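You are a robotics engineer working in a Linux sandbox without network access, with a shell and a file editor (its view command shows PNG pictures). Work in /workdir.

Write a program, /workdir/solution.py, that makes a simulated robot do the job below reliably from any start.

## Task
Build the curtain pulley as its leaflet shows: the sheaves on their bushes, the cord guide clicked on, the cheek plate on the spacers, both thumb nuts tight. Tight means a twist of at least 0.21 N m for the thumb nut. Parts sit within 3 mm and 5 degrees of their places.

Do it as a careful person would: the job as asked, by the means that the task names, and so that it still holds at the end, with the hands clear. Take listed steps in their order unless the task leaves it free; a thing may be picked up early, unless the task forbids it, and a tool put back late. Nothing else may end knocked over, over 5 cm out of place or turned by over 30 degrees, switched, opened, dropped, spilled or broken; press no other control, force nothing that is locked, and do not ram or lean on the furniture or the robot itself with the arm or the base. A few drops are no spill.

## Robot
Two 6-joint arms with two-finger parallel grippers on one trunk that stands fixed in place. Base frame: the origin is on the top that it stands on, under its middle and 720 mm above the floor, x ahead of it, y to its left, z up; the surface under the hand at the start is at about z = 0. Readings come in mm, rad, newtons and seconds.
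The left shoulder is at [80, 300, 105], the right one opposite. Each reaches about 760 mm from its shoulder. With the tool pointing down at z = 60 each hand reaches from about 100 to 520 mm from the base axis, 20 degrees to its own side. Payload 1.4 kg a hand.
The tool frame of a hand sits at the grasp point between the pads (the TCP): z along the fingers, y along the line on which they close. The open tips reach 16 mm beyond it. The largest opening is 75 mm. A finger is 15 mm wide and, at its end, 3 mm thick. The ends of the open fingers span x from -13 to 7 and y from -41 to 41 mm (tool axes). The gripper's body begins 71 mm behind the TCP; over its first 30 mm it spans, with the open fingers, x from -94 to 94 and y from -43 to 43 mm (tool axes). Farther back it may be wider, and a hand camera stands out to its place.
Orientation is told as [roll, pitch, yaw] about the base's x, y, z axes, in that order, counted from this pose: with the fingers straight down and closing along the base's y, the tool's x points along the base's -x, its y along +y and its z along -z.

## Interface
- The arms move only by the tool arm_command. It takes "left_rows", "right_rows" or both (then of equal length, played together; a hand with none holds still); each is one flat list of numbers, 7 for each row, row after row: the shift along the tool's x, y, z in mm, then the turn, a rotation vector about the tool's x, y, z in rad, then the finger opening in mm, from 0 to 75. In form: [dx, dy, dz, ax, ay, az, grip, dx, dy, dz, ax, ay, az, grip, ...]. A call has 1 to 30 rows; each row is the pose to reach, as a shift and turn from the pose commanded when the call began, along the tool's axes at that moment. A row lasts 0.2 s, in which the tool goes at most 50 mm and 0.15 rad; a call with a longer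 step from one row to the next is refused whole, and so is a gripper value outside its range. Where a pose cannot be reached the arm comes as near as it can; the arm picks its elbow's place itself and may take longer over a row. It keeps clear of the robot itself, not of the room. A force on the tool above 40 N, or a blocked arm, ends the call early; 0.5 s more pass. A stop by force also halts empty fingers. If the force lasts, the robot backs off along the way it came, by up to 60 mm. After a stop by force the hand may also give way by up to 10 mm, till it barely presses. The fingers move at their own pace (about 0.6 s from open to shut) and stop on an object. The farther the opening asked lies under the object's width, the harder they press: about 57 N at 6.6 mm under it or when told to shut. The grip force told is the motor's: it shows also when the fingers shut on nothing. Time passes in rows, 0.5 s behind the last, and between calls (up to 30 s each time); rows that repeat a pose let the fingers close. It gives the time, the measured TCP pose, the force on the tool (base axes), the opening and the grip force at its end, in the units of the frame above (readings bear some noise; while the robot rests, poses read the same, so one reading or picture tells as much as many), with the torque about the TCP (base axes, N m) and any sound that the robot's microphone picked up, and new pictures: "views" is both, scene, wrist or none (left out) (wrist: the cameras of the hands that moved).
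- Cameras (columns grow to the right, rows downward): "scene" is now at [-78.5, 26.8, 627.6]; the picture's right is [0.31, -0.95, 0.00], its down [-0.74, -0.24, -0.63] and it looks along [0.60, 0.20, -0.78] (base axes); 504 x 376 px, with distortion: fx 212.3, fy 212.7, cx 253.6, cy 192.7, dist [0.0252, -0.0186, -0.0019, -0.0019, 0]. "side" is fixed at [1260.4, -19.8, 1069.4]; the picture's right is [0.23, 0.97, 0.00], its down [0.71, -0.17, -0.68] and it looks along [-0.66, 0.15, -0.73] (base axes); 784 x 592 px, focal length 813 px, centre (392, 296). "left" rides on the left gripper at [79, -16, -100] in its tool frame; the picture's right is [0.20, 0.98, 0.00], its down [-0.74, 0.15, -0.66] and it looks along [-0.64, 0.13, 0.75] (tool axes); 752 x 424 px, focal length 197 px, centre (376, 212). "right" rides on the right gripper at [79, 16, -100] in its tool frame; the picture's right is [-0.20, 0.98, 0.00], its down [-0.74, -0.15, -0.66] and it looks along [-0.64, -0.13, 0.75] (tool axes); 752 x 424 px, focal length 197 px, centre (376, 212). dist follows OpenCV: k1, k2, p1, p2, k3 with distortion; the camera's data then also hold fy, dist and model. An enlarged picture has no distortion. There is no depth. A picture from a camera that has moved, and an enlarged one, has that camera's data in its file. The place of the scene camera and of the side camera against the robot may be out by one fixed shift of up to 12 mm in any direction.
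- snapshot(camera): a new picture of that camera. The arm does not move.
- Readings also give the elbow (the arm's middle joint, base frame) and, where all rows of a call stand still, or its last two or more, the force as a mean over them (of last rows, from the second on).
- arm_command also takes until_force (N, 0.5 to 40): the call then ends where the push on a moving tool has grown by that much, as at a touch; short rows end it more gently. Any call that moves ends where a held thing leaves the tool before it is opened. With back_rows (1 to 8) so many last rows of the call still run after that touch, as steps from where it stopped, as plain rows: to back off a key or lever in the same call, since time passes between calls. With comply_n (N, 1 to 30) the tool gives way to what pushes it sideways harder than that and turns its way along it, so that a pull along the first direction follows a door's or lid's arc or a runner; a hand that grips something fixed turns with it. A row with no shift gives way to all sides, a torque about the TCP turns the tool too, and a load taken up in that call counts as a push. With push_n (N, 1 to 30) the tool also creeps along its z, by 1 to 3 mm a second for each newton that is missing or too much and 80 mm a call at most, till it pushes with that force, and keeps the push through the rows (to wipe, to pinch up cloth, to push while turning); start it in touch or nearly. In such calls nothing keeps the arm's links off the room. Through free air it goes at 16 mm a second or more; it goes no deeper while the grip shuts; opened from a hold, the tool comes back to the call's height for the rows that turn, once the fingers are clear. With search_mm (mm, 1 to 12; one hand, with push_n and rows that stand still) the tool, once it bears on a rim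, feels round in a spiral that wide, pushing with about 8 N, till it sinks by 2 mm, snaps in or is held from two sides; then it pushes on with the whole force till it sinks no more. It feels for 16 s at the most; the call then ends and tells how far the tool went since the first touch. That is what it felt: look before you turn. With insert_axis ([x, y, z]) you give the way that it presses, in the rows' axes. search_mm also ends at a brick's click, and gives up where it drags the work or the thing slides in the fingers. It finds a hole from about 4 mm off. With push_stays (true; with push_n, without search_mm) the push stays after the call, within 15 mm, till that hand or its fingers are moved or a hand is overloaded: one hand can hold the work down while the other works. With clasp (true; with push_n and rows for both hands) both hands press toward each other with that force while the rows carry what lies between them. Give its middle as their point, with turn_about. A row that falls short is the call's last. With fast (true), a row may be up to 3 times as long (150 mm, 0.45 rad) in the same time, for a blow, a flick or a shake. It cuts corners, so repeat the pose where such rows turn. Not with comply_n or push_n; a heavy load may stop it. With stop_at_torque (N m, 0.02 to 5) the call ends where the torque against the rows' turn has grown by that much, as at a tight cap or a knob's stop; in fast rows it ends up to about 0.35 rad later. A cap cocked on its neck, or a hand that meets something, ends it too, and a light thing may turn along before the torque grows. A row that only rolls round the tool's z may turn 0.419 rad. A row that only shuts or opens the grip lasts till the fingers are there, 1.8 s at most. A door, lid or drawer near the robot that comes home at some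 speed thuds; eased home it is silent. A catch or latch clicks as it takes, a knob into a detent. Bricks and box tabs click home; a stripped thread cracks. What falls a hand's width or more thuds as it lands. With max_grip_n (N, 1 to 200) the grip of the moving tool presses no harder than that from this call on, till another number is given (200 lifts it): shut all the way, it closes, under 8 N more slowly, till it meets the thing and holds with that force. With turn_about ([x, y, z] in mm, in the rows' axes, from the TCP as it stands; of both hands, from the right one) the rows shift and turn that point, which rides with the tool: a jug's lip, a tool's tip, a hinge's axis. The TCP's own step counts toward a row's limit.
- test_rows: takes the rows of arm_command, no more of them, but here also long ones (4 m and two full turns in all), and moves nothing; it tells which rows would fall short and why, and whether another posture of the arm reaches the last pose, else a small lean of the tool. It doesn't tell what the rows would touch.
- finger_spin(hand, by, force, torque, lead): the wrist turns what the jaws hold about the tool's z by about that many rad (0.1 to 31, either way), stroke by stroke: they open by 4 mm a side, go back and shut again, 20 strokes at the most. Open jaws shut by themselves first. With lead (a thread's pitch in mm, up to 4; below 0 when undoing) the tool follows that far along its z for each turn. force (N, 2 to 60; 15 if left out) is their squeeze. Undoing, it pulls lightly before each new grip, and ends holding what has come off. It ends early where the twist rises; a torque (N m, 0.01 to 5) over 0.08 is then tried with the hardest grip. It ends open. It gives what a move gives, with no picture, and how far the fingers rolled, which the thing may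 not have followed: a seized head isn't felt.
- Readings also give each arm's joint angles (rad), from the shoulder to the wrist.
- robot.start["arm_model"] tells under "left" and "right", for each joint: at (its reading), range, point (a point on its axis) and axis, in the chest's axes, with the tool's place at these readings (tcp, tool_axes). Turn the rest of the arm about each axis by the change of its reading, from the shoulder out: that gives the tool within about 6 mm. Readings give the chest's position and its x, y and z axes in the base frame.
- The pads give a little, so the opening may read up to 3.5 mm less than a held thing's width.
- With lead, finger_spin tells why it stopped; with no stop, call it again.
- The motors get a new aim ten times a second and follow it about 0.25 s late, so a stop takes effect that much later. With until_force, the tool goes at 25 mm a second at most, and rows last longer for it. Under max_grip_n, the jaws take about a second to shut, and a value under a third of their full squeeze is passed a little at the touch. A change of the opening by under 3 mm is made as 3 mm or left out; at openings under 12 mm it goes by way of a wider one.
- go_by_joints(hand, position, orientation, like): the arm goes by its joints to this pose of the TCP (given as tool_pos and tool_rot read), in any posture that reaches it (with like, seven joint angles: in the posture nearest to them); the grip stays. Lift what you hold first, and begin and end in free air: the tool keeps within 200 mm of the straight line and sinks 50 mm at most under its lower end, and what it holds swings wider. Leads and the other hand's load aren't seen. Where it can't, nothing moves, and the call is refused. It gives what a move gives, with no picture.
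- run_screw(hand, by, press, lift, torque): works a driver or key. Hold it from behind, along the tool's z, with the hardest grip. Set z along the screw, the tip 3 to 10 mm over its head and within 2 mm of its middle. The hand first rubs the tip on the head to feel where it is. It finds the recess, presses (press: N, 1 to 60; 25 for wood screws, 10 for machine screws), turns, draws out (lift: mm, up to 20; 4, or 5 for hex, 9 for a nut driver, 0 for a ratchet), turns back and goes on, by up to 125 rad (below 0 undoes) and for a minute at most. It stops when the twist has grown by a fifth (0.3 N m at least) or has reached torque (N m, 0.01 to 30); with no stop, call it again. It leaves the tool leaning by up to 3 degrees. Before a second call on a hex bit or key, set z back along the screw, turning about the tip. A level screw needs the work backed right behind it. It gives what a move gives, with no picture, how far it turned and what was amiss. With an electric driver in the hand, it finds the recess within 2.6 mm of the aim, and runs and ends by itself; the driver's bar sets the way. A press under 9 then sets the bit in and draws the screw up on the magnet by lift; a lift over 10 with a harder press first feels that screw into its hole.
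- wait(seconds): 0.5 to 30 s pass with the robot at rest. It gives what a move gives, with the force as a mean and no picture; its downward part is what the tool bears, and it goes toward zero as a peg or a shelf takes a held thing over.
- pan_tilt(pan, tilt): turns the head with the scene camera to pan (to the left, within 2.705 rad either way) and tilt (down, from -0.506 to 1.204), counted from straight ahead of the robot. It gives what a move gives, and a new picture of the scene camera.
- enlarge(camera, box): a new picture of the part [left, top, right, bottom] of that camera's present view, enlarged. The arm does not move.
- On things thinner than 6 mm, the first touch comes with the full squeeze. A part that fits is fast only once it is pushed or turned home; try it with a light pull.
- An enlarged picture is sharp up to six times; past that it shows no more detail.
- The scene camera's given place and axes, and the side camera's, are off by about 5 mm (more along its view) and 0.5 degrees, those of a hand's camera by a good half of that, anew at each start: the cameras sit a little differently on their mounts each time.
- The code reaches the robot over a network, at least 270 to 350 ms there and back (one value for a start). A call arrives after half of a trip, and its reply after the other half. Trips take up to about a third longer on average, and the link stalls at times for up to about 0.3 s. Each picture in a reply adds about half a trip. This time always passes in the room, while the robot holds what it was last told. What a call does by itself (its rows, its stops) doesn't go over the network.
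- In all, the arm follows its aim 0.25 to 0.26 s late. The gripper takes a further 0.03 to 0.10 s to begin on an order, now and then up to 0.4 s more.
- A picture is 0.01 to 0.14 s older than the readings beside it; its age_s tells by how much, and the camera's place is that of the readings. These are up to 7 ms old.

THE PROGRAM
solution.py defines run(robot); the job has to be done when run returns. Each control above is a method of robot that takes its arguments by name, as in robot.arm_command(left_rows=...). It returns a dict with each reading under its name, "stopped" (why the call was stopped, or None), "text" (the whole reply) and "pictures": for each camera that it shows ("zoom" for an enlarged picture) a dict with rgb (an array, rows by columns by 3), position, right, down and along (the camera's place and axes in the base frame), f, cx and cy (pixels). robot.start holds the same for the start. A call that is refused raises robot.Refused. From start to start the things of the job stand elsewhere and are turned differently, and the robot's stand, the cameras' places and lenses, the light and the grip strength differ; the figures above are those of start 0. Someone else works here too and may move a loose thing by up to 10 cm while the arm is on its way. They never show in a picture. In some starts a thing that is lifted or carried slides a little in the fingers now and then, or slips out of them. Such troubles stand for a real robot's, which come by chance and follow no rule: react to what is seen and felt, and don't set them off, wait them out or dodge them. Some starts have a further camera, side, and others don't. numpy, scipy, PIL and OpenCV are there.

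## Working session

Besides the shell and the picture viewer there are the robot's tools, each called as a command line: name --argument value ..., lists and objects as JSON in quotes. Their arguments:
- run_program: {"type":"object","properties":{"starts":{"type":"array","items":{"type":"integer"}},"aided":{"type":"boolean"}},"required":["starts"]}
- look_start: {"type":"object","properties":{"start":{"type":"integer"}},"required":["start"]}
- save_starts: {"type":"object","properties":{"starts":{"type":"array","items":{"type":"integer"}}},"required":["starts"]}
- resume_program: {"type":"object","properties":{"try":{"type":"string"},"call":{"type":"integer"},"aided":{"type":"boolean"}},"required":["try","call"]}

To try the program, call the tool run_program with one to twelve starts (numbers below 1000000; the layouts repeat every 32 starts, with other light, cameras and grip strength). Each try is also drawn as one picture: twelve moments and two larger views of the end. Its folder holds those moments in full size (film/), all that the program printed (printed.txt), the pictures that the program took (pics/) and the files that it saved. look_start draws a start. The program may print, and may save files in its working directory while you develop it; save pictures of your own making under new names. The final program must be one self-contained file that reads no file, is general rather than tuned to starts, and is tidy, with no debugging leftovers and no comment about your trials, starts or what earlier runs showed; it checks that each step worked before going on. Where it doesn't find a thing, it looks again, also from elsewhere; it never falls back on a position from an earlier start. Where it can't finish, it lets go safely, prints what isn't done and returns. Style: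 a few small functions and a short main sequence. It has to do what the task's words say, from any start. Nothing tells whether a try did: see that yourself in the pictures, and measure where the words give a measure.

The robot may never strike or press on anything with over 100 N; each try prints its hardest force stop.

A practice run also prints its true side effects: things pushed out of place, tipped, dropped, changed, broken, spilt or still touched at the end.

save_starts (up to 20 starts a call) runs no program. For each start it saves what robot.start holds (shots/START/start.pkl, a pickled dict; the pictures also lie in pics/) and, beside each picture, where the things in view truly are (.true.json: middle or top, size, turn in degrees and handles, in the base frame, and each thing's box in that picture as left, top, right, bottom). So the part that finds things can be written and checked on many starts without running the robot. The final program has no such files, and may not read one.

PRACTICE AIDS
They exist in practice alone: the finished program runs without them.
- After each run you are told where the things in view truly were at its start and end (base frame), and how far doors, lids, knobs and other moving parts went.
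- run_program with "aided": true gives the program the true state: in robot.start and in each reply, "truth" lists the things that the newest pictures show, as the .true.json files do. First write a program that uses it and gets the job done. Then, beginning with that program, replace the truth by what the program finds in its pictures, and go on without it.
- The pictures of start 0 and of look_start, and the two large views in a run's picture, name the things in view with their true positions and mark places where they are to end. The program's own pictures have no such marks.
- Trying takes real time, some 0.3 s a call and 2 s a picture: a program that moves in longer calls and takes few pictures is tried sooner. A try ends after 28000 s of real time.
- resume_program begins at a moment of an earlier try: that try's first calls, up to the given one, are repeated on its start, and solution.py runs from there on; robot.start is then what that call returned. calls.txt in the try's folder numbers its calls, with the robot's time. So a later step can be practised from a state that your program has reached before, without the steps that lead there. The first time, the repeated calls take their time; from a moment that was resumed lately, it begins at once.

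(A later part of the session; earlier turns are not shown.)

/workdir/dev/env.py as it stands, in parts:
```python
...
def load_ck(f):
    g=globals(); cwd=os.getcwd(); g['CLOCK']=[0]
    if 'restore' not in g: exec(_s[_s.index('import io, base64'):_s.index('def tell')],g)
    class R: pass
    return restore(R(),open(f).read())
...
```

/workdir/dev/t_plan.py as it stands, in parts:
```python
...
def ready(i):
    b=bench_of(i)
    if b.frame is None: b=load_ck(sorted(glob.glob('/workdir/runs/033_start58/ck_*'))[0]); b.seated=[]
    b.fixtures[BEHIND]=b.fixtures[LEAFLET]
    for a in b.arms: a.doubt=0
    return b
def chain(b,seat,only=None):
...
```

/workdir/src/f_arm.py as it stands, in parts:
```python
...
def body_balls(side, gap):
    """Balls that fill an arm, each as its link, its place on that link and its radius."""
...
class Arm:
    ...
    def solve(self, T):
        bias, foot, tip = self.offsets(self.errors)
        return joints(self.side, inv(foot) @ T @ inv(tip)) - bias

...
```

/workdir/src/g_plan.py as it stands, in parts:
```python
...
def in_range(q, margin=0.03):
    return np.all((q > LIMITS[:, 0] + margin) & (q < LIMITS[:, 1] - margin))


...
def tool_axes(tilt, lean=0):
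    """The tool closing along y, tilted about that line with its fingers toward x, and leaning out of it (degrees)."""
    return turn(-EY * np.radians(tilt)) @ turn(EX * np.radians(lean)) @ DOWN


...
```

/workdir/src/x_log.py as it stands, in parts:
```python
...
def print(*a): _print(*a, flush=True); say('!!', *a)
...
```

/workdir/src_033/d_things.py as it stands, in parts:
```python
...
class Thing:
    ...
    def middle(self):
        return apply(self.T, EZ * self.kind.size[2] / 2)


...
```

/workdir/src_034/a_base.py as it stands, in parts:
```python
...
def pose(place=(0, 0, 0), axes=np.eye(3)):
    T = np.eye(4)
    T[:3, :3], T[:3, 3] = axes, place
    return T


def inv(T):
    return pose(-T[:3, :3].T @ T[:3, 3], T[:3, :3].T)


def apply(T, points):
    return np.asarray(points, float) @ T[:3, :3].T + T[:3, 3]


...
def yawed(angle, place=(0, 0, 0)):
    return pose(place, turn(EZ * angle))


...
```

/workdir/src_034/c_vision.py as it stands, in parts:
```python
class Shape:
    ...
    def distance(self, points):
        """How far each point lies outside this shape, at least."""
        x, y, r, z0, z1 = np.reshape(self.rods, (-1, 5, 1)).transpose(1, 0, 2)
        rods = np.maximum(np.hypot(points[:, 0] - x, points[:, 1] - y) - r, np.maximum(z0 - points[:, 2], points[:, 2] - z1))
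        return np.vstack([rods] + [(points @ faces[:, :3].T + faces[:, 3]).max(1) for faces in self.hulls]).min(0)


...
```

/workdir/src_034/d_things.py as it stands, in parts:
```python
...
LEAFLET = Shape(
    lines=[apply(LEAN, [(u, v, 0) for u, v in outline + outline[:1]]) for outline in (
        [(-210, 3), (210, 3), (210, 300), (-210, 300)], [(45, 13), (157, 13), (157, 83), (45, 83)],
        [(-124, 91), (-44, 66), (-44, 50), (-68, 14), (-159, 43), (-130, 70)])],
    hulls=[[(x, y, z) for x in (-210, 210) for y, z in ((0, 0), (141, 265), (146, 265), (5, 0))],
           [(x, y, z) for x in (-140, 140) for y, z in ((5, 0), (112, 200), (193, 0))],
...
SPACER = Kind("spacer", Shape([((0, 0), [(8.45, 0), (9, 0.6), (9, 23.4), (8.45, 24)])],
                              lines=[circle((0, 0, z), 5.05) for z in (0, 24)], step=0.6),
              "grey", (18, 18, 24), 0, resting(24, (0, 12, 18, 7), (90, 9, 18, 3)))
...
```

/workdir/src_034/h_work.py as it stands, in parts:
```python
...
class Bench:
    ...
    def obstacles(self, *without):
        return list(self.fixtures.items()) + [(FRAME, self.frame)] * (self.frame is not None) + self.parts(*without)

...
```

resume_program --try "035_start35" --call 353

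```text
start 35: the program ran to its end; ended at 1030 s after 196 calls; force stops 0; side effects: none; picture: runs/039_start35/film.png
truly, at the start (base frame, mm): bronze bush middle [616.0, 40.0, 12.0], turned -144.0 degrees; red sheave wheel middle [304.0, -21.0, 9.0], turned -173.0 degrees; spacer sleeve middle [351.0, 62.0, 12.0], turned 28.0 degrees; bronze bush middle [281.0, 81.0, 12.0], turned -118.0 degrees; white sheave wheel middle [410.0, 95.0, 9.0], turned 88.0 degrees; spacer sleeve middle [749.0, -262.0, 12.0], turned 76.0 degrees; cheek plate middle [721.0, -57.0, 19.0], turned -175.0 degrees; thumb nut middle [488.0, -198.0, 9.0], turned 17.0 degrees; thumb nut middle [233.0, -76.0, 9.0], turned 89.0 degrees; cord guide middle [182.0, -142.0, 9.0], turned 171.0 degrees; curtain pulley leaflet middle [455.0, -349.0, 133.0], turned -176.0 degrees; pulley frame middle [470.0, -59.0, 29.0], turned -180.0 degrees; batten rest middle [721.0, -57.0, 8.0], turned -175.0 degrees
truly, at the end (base frame, mm): bronze bush middle [429.0, -60.0, 20.0], turned 172.0 degrees; red sheave wheel middle [512.0, -59.0, 20.0], turned 170.0 degrees; spacer sleeve middle [562.0, -60.0, 20.0], turned 0.0 degrees; bronze bush middle [511.0, -60.0, 20.0], turned -138.0 degrees; white sheave wheel middle [430.0, -61.0, 21.0], turned 73.0 degrees; spacer sleeve middle [650.0, -199.0, 9.0], turned 138.0 degrees; cheek plate middle [721.0, -57.0, 19.0], turned -175.0 degrees; thumb nut middle [488.0, -198.0, 9.0], turned 17.0 degrees; thumb nut middle [233.0, -76.0, 9.0], turned 89.0 degrees; cord guide middle [182.0, -142.0, 9.0], turned 171.0 degrees
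Trouble: the spacer is not where it was.
Trouble: no hand can bring the spacer to its seat.
Trouble: no hand can bring the spacer to its seat.
Trouble: no hand can bring the spacer to its seat.
Trouble: no hand can bring the spacer to its seat.
Trouble: no hand can bring the spacer to its seat.
Trouble: no hand can bring the spacer to its seat.
Stopped: the spacer could not be fitted. Not done: spacer, cord guide, cheek plate, thumb nut, thumb nut.
```

resume_program --try "035_start41" --call 344

```text
start 41: the program ran to its end; ended at 1679 s after 450 calls; force stops 0; side effects: none; picture: runs/040_start41/film.png
truly, at the start (base frame, mm): bronze bush middle [293.0, -10.0, 12.0], turned -24.0 degrees; red sheave wheel middle [95.0, 62.0, 9.0], turned 63.0 degrees; spacer sleeve middle [438.0, 406.0, 12.0], turned -173.0 degrees; bronze bush middle [203.0, 278.0, 12.0], turned 45.0 degrees; white sheave wheel middle [306.0, 368.0, 9.0], turned -144.0 degrees; spacer sleeve middle [744.0, 159.0, 12.0], turned -18.0 degrees; cheek plate middle [612.0, 303.0, 19.0], turned -113.0 degrees; thumb nut middle [470.0, 81.0, 9.0], turned -149.0 degrees; thumb nut middle [111.0, 180.0, 9.0], turned 122.0 degrees; cord guide middle [246.0, 195.0, 9.0], turned -147.0 degrees; pulley frame middle [374.0, 149.0, 29.0], turned -135.0 degrees; batten rest middle [612.0, 303.0, 8.0], turned -113.0 degrees; curtain pulley leaflet middle [597.0, -42.0, 133.0], turned -134.0 degrees; pinspot leaflet middle [832.0, -309.0, 133.0], turned 45.0 degrees
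truly, at the end (base frame, mm): bronze bush middle [403.0, 177.0, 20.0], turned 7.0 degrees; red sheave wheel middle [403.0, 177.0, 21.0], turned 122.0 degrees; spacer sleeve middle [440.0, 214.0, 20.0], turned -164.0 degrees; bronze bush middle [346.0, 120.0, 20.0], turned 91.0 degrees; white sheave wheel middle [346.0, 119.0, 20.0], turned -177.0 degrees; spacer sleeve middle [787.0, 190.0, 9.0], turned 12.0 degrees; cheek plate middle [597.0, 317.0, 19.0], turned -129.0 degrees; thumb nut middle [470.0, 81.0, 9.0], turned -149.0 degrees; thumb nut middle [111.0, 180.0, 9.0], turned 122.0 degrees; cord guide middle [246.0, 195.0, 9.0], turned -147.0 degrees
Trouble: no hand can bring the spacer to its seat.
Trouble: the spacer is not where it was.
Trouble: no hand can bring the spacer to its seat.
Trouble: no hand can bring the spacer to its seat.
Trouble: no spacer is to be found.
Trouble: no hand can bring the spacer to its seat.
Trouble: no spacer is to be found.
Stopped: the spacer could not be fitted. Not done: spacer, cord guide, cheek plate, thumb nut, thumb nut.
```

```bash
cd /workdir && for r in 039_start35 040_start41; do echo == $r; sed -E "s/found .*(\('spa[^)]*\)).*/found \1/; s/found \[.*/found -/" runs/$r/trace.txt | grep -vE 'fit frame|survey|explore|come_over|seated' | uniq -f1 | head -42 | cut -c1-160; done
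```

```text
== 039_start35
   0.0 restored [0.8, 37.9]
   0.0 CHECKPOINT 353 spacer
   0.0 drag  
 645.7    fit spacer [1] 0.90 [-0.11 -0.04  0.34  0.03 -0.22 -0.  ]
 647.9    grip 0.0 38.2
 652.2    move [ 754.5 -264.5   57.4] off [-0.9  0.2  6.5] [ 0.1 -0.6 -0. ] F [ 1.7  0.  -0.1] gap 0.0
 660.2    push [ 686.9 -246.4   45.4] off [ -2.9  -5.3 -19.2] [ 0.3  2.6 -0.9] F 6 [ 3.8 -0.3  2.5] T [ 0.13  0.16 -0.05]
 661.6    push [ 684.  -251.7   26.1] off [ 2.  -3.3  4.9] [ 0.1 -0.5 -0.6] F 0 [-3.2 -1.3  0.2] T [ 0.01 -0.05 -0.06]
 662.9    move [ 686.  -255.    66.1] off [ 0.3  2.6 -3.3] [-0.1  0.1  0.2] F [ 0.4 -1.2 -1.3] gap 0.0
 662.9 drag  
 675.9    fit spacer [2] 0.23 [ 4.26 -0.37 -2.    0.02 -0.02  0.  ]
 675.9 found ('spa', 1, 747, -259, 9)
 675.9 drag  
 689.0    fit spacer [4] 0.78 [ 0.05  0.16  0.03 -0.22 -0.43  0.  ]
 691.2    grip 0.0 43.5
 692.4    move [ 741.3 -257.    40.6] off [1.  0.5 2. ] [-0.3 -0.2 -0.1] F [1.1 1.2 0.7] gap 0.0
 700.3    push [ 673.7 -238.9   28.6] off [ 5.5 -4.7 -3.7] [-0.  -1.7 -0.9] F 6 [2.6 1.  4.5] T [-0.04  0.01 -0.02]
 701.9    push [ 679.3 -243.5   24.8] off [ 1.2 -0.3  3.2] [-0.2 -0.3  0.1] F 0 [ 3.3  1.5 -0.1] T [-0.1   0.03 -0.04]
 704.2    move [ 680.4 -243.9   63. ] off [-0.1 -1.5 -0.4] [ 0.   0.2 -0.2] F [ 2.6  2.3 -0.5] gap 0.0
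 704.2 drag  
 716.9    fit spacer [5] 0.80 [ 0.05  0.01  0.05  0.02 -0.13 -0.  ]
 719.1    grip 0.0 43.6
 723.6    move [ 681.8 -242.3   46. ] off [ 3.1 -1.1 18.3] [ 0.6 -2.3 -0. ] F [-0.9 -0.2 -0.8] gap 0.0
 730.2    push [ 621.2 -207.3   34. ] off [ -5.1  -5.8 -18.3] [-0.3  2.5 -0.4] F 6 [3.2 0.9 0.7] T [ 0.    0.02 -0.01]
 731.5    push [ 616.1 -213.1   15.7] off [ 2.4 -1.5  7.4] [ 0.  -1.  -0.1] F 0 [-0.4 -0.1 -0.2] T [-0.02  0.03  0.02]
 732.7    move [ 618.5 -214.6   58.1] off [ 0.5 -0.6  1.9] [ 0.3 -0.2 -0.1] F [1.5 0.7 0.7] gap 0.0
 732.7 plan r 4 t28
 732.7 pick  
 739.0    fit spacer [6] 0.20 [-1.7   0.38 -2.73  0.57  0.    0.  ]
 739.0 found ('spa', 1, 665, -208, 9)
 739.0   pick -> False cpu 1
 739.0 drag  
 747.5    fit spacer [8] 0.85 [-0.03 -0.    0.01  0.01  0.05 -0.  ]
 749.8    grip 0.0 43.6
 751.2    move [ 660.6 -205.5   46.6] off [-0.9  1.9 -0.9] [ 0.1 -0.   0. ] F [-2.2 -0.6 -1. ] gap 0.0
 757.7    push [ 593.  -187.4   34.6] off [ 10.3  -3.5 -18.3] [ 1.3 -1.3 -1.2] F 6 [8.9 2.1 0.3] T [ 0.05  0.19 -0.32]
 759.4    push [ 603.4 -190.9   16.3] off [ 1.1 -0.4 -0.3] [ 0.1 -0.3 -0.1] F 0 [-4.6 -2.5 -0.1] T [ 0.03 -0.04 -0.01]
 760.6    move [ 604.5 -191.3   51. ] off [-1.7 -0.8 -7.1] [-0.5  1.   0. ] F [-1.4 -0.3 -1.3] gap 0.0
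 760.6 plan r 7 t20
 760.6 pick  
 766.6    fit spacer [9] 0.11 [-0.04  0.05 -0.02 -0.15  0.    0.  ]
 766.6 found -
== 040_start41
   0.0 restored [39.6, 0.9]
   0.0 CHECKPOINT 344 spacer
   0.0 drag  
 685.2    fit spacer [1] 0.82 [ 0.19  0.02 -0.12 -0.01 -0.05 -0.  ]
 687.5    grip 0.0 40.7
 692.4    move [762.9 154.3  45.6] off [-2.9  0.6 -9.8] [ 0.3  1.  -0.1] F [-6.5  0.3  0.3] gap 0.0
 700.8    push [744.8 221.9  33.6] off [ -4.7 -13.2 -21.5] [-0.   1.7 -1. ] F 6 [ 8.6 -2.5  3. ] T [0.15 0.35 0.09]
 702.3    push [740.1 208.7  12.1] off [ 0.3 -1.7  1.4] [-0.2 -0.6 -0.1] F 0 [3.1 0.3 0.8] T [ 0.03  0.11 -0.07]
 704.7    move [740.4 207.   48.5] off [0.4 0.1 0.4] [ 0.4 -0.1 -0.2] F [ 0.2  0.2 -1.1] gap 0.0
 704.7 drag  
 711.7    fit spacer [2] 0.21 [ 0.16  0.07 -0.12 -0.01 -0.01 -0.  ]
 711.7 found ('spa', 1, 766, 173, 9)
 711.7 drag  
 718.0    fit spacer [4] 0.96 [-0.02 -0.07 -0.04 -0.46  0.1   0.  ]
 720.4    grip 0.0 46.0
 723.8    STOPPED stopped in row 1 (left hand): the arm was blocked; the commanded pose 
 723.8    move [767.9 173.2  36.4] off [ -5.4   1.9 -28.1] [0.3 3.1 0. ] F [ 4.8 -0.6 -1.1] gap 0.0
 732.7    push [707.3 208.2  24.4] off [ -3.8 -11.1 -12.4] [-0.8  0.3 -1.5] F 6 [-3.4 -1.2  1.1] T [-0.03 -0.09  0.  ]
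 734.4    push [703.5 197.1  12. ] off [ 3.5 -1.8 15.6] [-0.5 -2.2 -0.2] F 0 [ 1.9 -1.  -0.3] T [ 0.    0.04 -0.01]
 735.7    move [707.1 195.3  62.6] off [1.2 0.3 1.3] [ 0.  -0.5  0.1] F [ 0.5 -0.5 -0.9] gap 0.0
 735.7 drag  
 741.8    fit spacer [5] 0.23 [-1.58 -1.46 -0.28 -0.13 -0.01  0.  ]
 741.8 found ('spa', 1, 754, 170, 9)
 741.8 drag  
 748.0    fit spacer [7] 0.86 [ 0.   -0.01 -0.    0.05  0.06  0.  ]
 750.3    grip 0.0 46.2
 754.9    move [751.7 170.2  41.8] off [ 1.3 -0.5  4.7] [-0.3 -0.3  0.1] F [0.2 0.2 0. ] gap 0.0
 763.6    push [702.2 219.7  29.8] off [ -3.3  -9.  -18.7] [-0.3  1.1 -1.2] F 6 [ 5.6 -1.   3.1] T [ 0.38  0.19 -0.1 ]
 765.0    push [698.9 210.7  11.1] off [ 1.1 -1.4  0.6] [-0.1  0.1 -0.3] F 0 [-3.  -0.3  1. ] T [-0.01 -0.03 -0.01]
 766.3    move [700.  209.3  46.7] off [-1.   0.2 -5.7] [-0.   0.6  0.1] F [-0.3 -0.2 -1.2] gap 0.0
 766.3 drag  
 771.9    fit spacer [8] 0.22 [-2.73  2.27  0.27  0.08  0.01  0.  ]
 771.9 found ('spa', 1, 771, 175, 8)
 771.9 drag  
 785.5    fit spacer [10] 0.88 [-0.   -0.   -0.01 -0.01  0.02 -0.  ]
 787.8    grip 0.0 45.9
 790.9    STOPPED stopped in row 1 (left hand): the arm was blocked; the commanded pose 
 790.9    move [769.8 175.3  43.3] off [ -6.6   2.6 -27.8] [0.6 3.6 0.1] F [ 0.   0.  -0.1] gap 0.0
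 799.9    push [709.2 210.3  31.3] off [ -4.2  -6.7 -20.5] [-0.4  1.3 -0.9] F 6 [ 2.6 -0.2  1.5] T [0.   0.04 0.05]
 801.5    push [705.  203.7  10.9] off [ 3.1 -2.   6.4] [-0.1 -1.8 -0.1] F 0 [ 3.9 -0.8 -1.3] T [ 0.03  0.01 -0.05]
 802.8    move [708.1 201.7  52.3] off [0.8 1.7 0. ] [-0.  -0.2  0.1] F [-0.1 -0.4 -0.6] gap 0.0
 802.8 drag  
```

```bash
cd /workdir/dev && cat > t_l9c.py <<'EOF'
from t_plan import *
def worst(arm,q,obs,gap=0):
    balls=body_balls(arm.side,gap); fr=arm.chain(q)[balls[:,0].astype(int)]; P=np.einsum('bij,bj->bi',fr[:,:3,:3],balls[:,1:4])+fr[:,:3,3]
    o=[((sh.distance(apply(inv(T),P))-balls[:,4]),n) for n,(sh,T) in enumerate(obs)]+[(P[:,2]-balls[:,4]+10*(balls[:,4]<4),'top')]
    d,n=min(o,key=lambda x:x[0].min()); k=d.argmin(); return round(d.min()),n,balls[k].round().astype(int).tolist()
rng=np.random.default_rng(0)
for f in ('035_start35/ck_353*',3,'035_start41/ck_344*',9):
    b=load_ck(glob.glob('/workdir/runs/'+f)[0]) if type(f)==str else ready(f); th=max([t for t in b.loose if t.kind is SPACER],key=lambda t:t.middle[0]); obs=b.obstacles(th)[:4]
    arm=b.arms[int(th.middle[1]>0)]; out=[]; print(f,[k for k,v in enumerate(b.fixtures) if v is LEAFLET])
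    for n in range(120000):
        tilt,lean,yaw=rng.uniform(-62,62),rng.uniform(-42,42),rng.uniform(0,2*np.pi)
        if np.cos(np.radians(tilt))*np.cos(np.radians(lean))>.78: continue
        axes=tool_axes(tilt,lean); tips=rng.uniform(4,15)
        lowest = (np.array([(5.2, 0, 15.4), (-7.7, 0, 14.2)]) @ axes[2]).min() - abs(axes[2, 1]) * 9
        place=np.array([0,0,12.])-axes@(-2,0,11); place[2]=tips-lowest
        T=yawed(yaw,th.stance[:3,3])@pose(place,axes); q=arm.solve(T)
        if in_range(q,0.0): out.append((*worst(arm,q,obs,34),round(tilt),round(lean),round(tips),q.round(2).tolist()))
    for L in (10,20,30,42):
        o=[x for x in out if abs(x[4])<=L]
        if o: print('  ',L,max(o,key=lambda x:x[0]))
EOF
python3 t_l9c.py
```

```text
035_start35/ck_353* [1]
   10 (0, 1, [6, -10, -28, -84, 20], 50, -9, 12, [0.12, 1.29, 0.39, 0.58, 0.26, 0.09])
   20 (0, 1, [6, -10, -28, -84, 20], 50, -9, 12, [0.12, 1.29, 0.39, 0.58, 0.26, 0.09])
   30 (5, 'top', [6, -89, 39, -72, 6], -33, -30, 6, [0.23, 1.38, 0.34, 0.76, 0.45, -1.96])
   42 (7, 1, [6, -10, 28, -84, 20], -28, -33, 15, [0.21, 1.33, 0.39, 0.75, 0.37, -1.91])
3 [1]
   10 (-1, 1, [6, -10, -28, -84, 20], 55, -5, 13, [0.15, 1.31, 0.37, 0.56, 0.42, 0.26])
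   20 (1, 'top', [6, 79, 16, -100, 19], 55, 15, 12, [0.15, 1.27, 0.47, 0.52, 0.49, 0.55])
   30 (1, 'top', [6, 79, 16, -100, 19], 55, 15, 12, [0.15, 1.27, 0.47, 0.52, 0.49, 0.55])
   42 (3, 1, [6, -10, 28, -84, 20], -29, -33, 12, [0.19, 1.27, 0.52, 0.66, 0.34, -1.99])
035_start41/ck_344* [1]
   10 (-10, 'top', [6, 79, -16, -100, 19], 59, 8, 14, [-0.23, 1.33, 0.41, 0.46, -0.11, 0.08])
   20 (-10, 'top', [6, 79, -16, -100, 19], 59, 8, 14, [-0.23, 1.33, 0.41, 0.46, -0.11, 0.08])
   30 (-6, 1, [6, -3, -26, -38, 9], 57, -30, 14, [-0.14, 1.32, 0.45, 0.39, 0.22, -0.13])
   42 (-2, 'top', [6, -89, 39, -72, 6], -32, -42, 10, [-0.09, 1.33, 0.53, 0.52, 0.25, -2.04])
9 [2]
   10 (-6, 2, [6, -42, -29, -52, 12], 53, -7, 13, [-0.23, 1.31, 0.36, 0.56, -0.16, -0.21])
   20 (-6, 2, [6, -18, -29, -52, 12], 53, -20, 6, [-0.12, 1.35, 0.33, 0.53, 0.33, -0.01])
   30 (-2, 2, [6, -3, -26, -38, 9], 54, -28, 12, [-0.09, 1.32, 0.4, 0.46, 0.43, -0.05])
   42 (5, 'top', [6, -89, 39, -72, 6], -30, -40, 10, [-0.04, 1.39, 0.35, 0.65, 0.43, -1.87])
```

View /workdir/runs/039_start35/film.png

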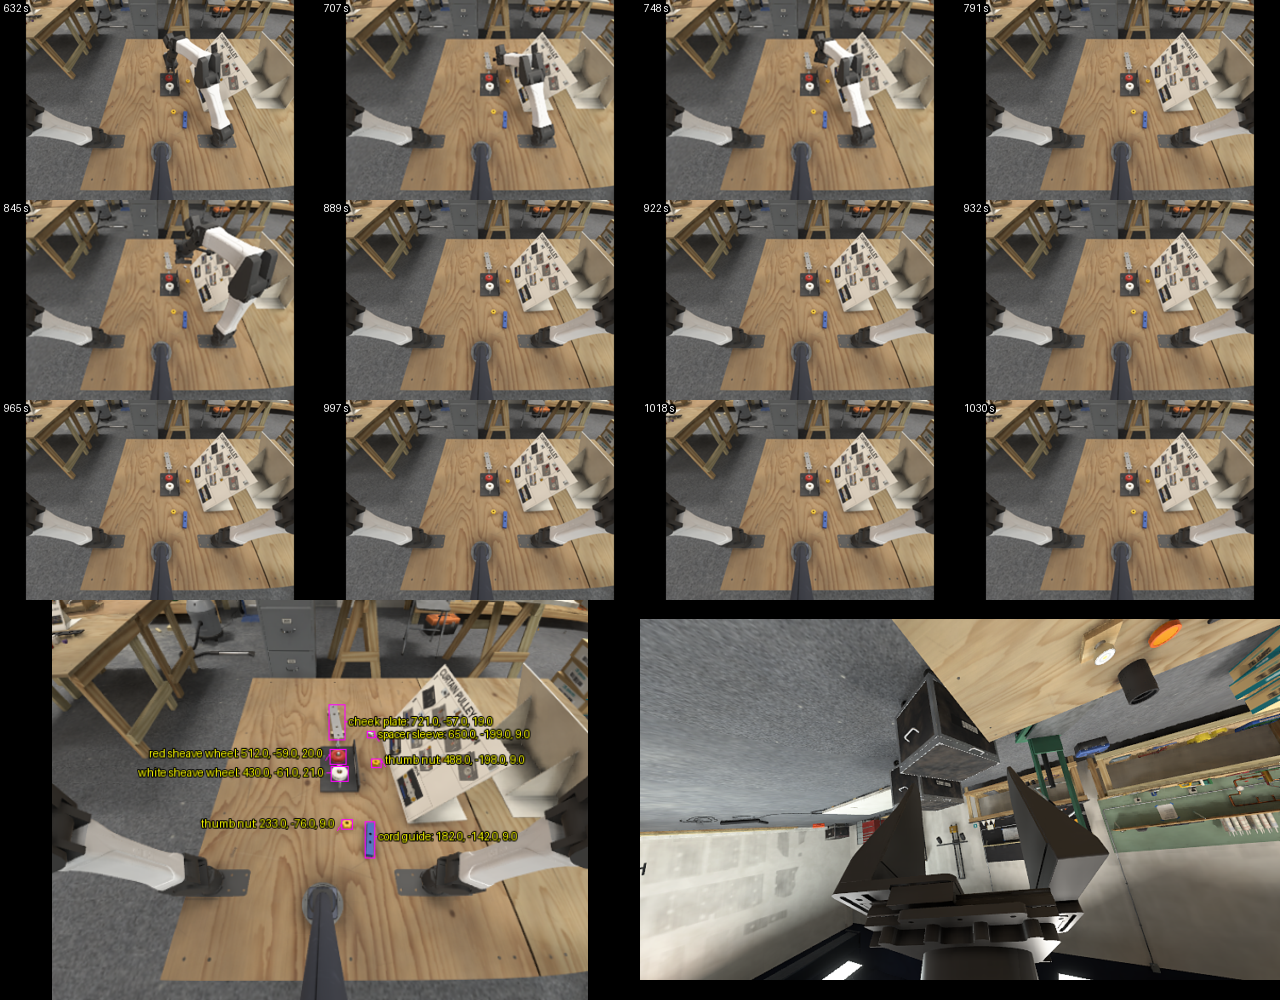

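```bash
cd /workdir && wc -l src/*.py && cat dev/mk.sh
```

```text
    65 src/a_base.py
    36 src/b_kin.py
   228 src/c_vision.py
    93 src/d_things.py
   162 src/e_find.py
   137 src/f_arm.py
   208 src/g_plan.py
   202 src/h_work.py
   364 src/i_hands.py
    67 src/w_main.py
    28 src/x_collect.py
    36 src/x_collect2.py
    21 src/x_collect3.py
    44 src/x_devarm.py
    22 src/x_jit.py
   132 src/x_log.py
    21 src/x_main1.py
    32 src/x_main2.py
    19 src/x_probe.py
    21 src/x_stiff.py
    21 src/x_survey.py
    38 src/x_t1.py
    26 src/x_t2.py
    28 src/x_t3.py
    23 src/x_t4.py
  2074 total
#!/bin/bash
# dev/mk.sh MAIN [CHECKPOINT_FILES] : all modules + logging + a dev main ; dev/mk.sh : the final program
cd /workdir; M=$(ls src/[a-w]_*.py)
if [ -n "$1" ]; then cat $M src/x_log.py src/$1.py > solution.py; shift; echo "CK=[]" >> solution.py; for f in "$@"; do echo "CK.append('$(cat $f)')" >> solution.py; done; else cat $M > solution.py; fi
python3 -m py_compile solution.py && wc -l solution.py; rm -rf __pycache__
```

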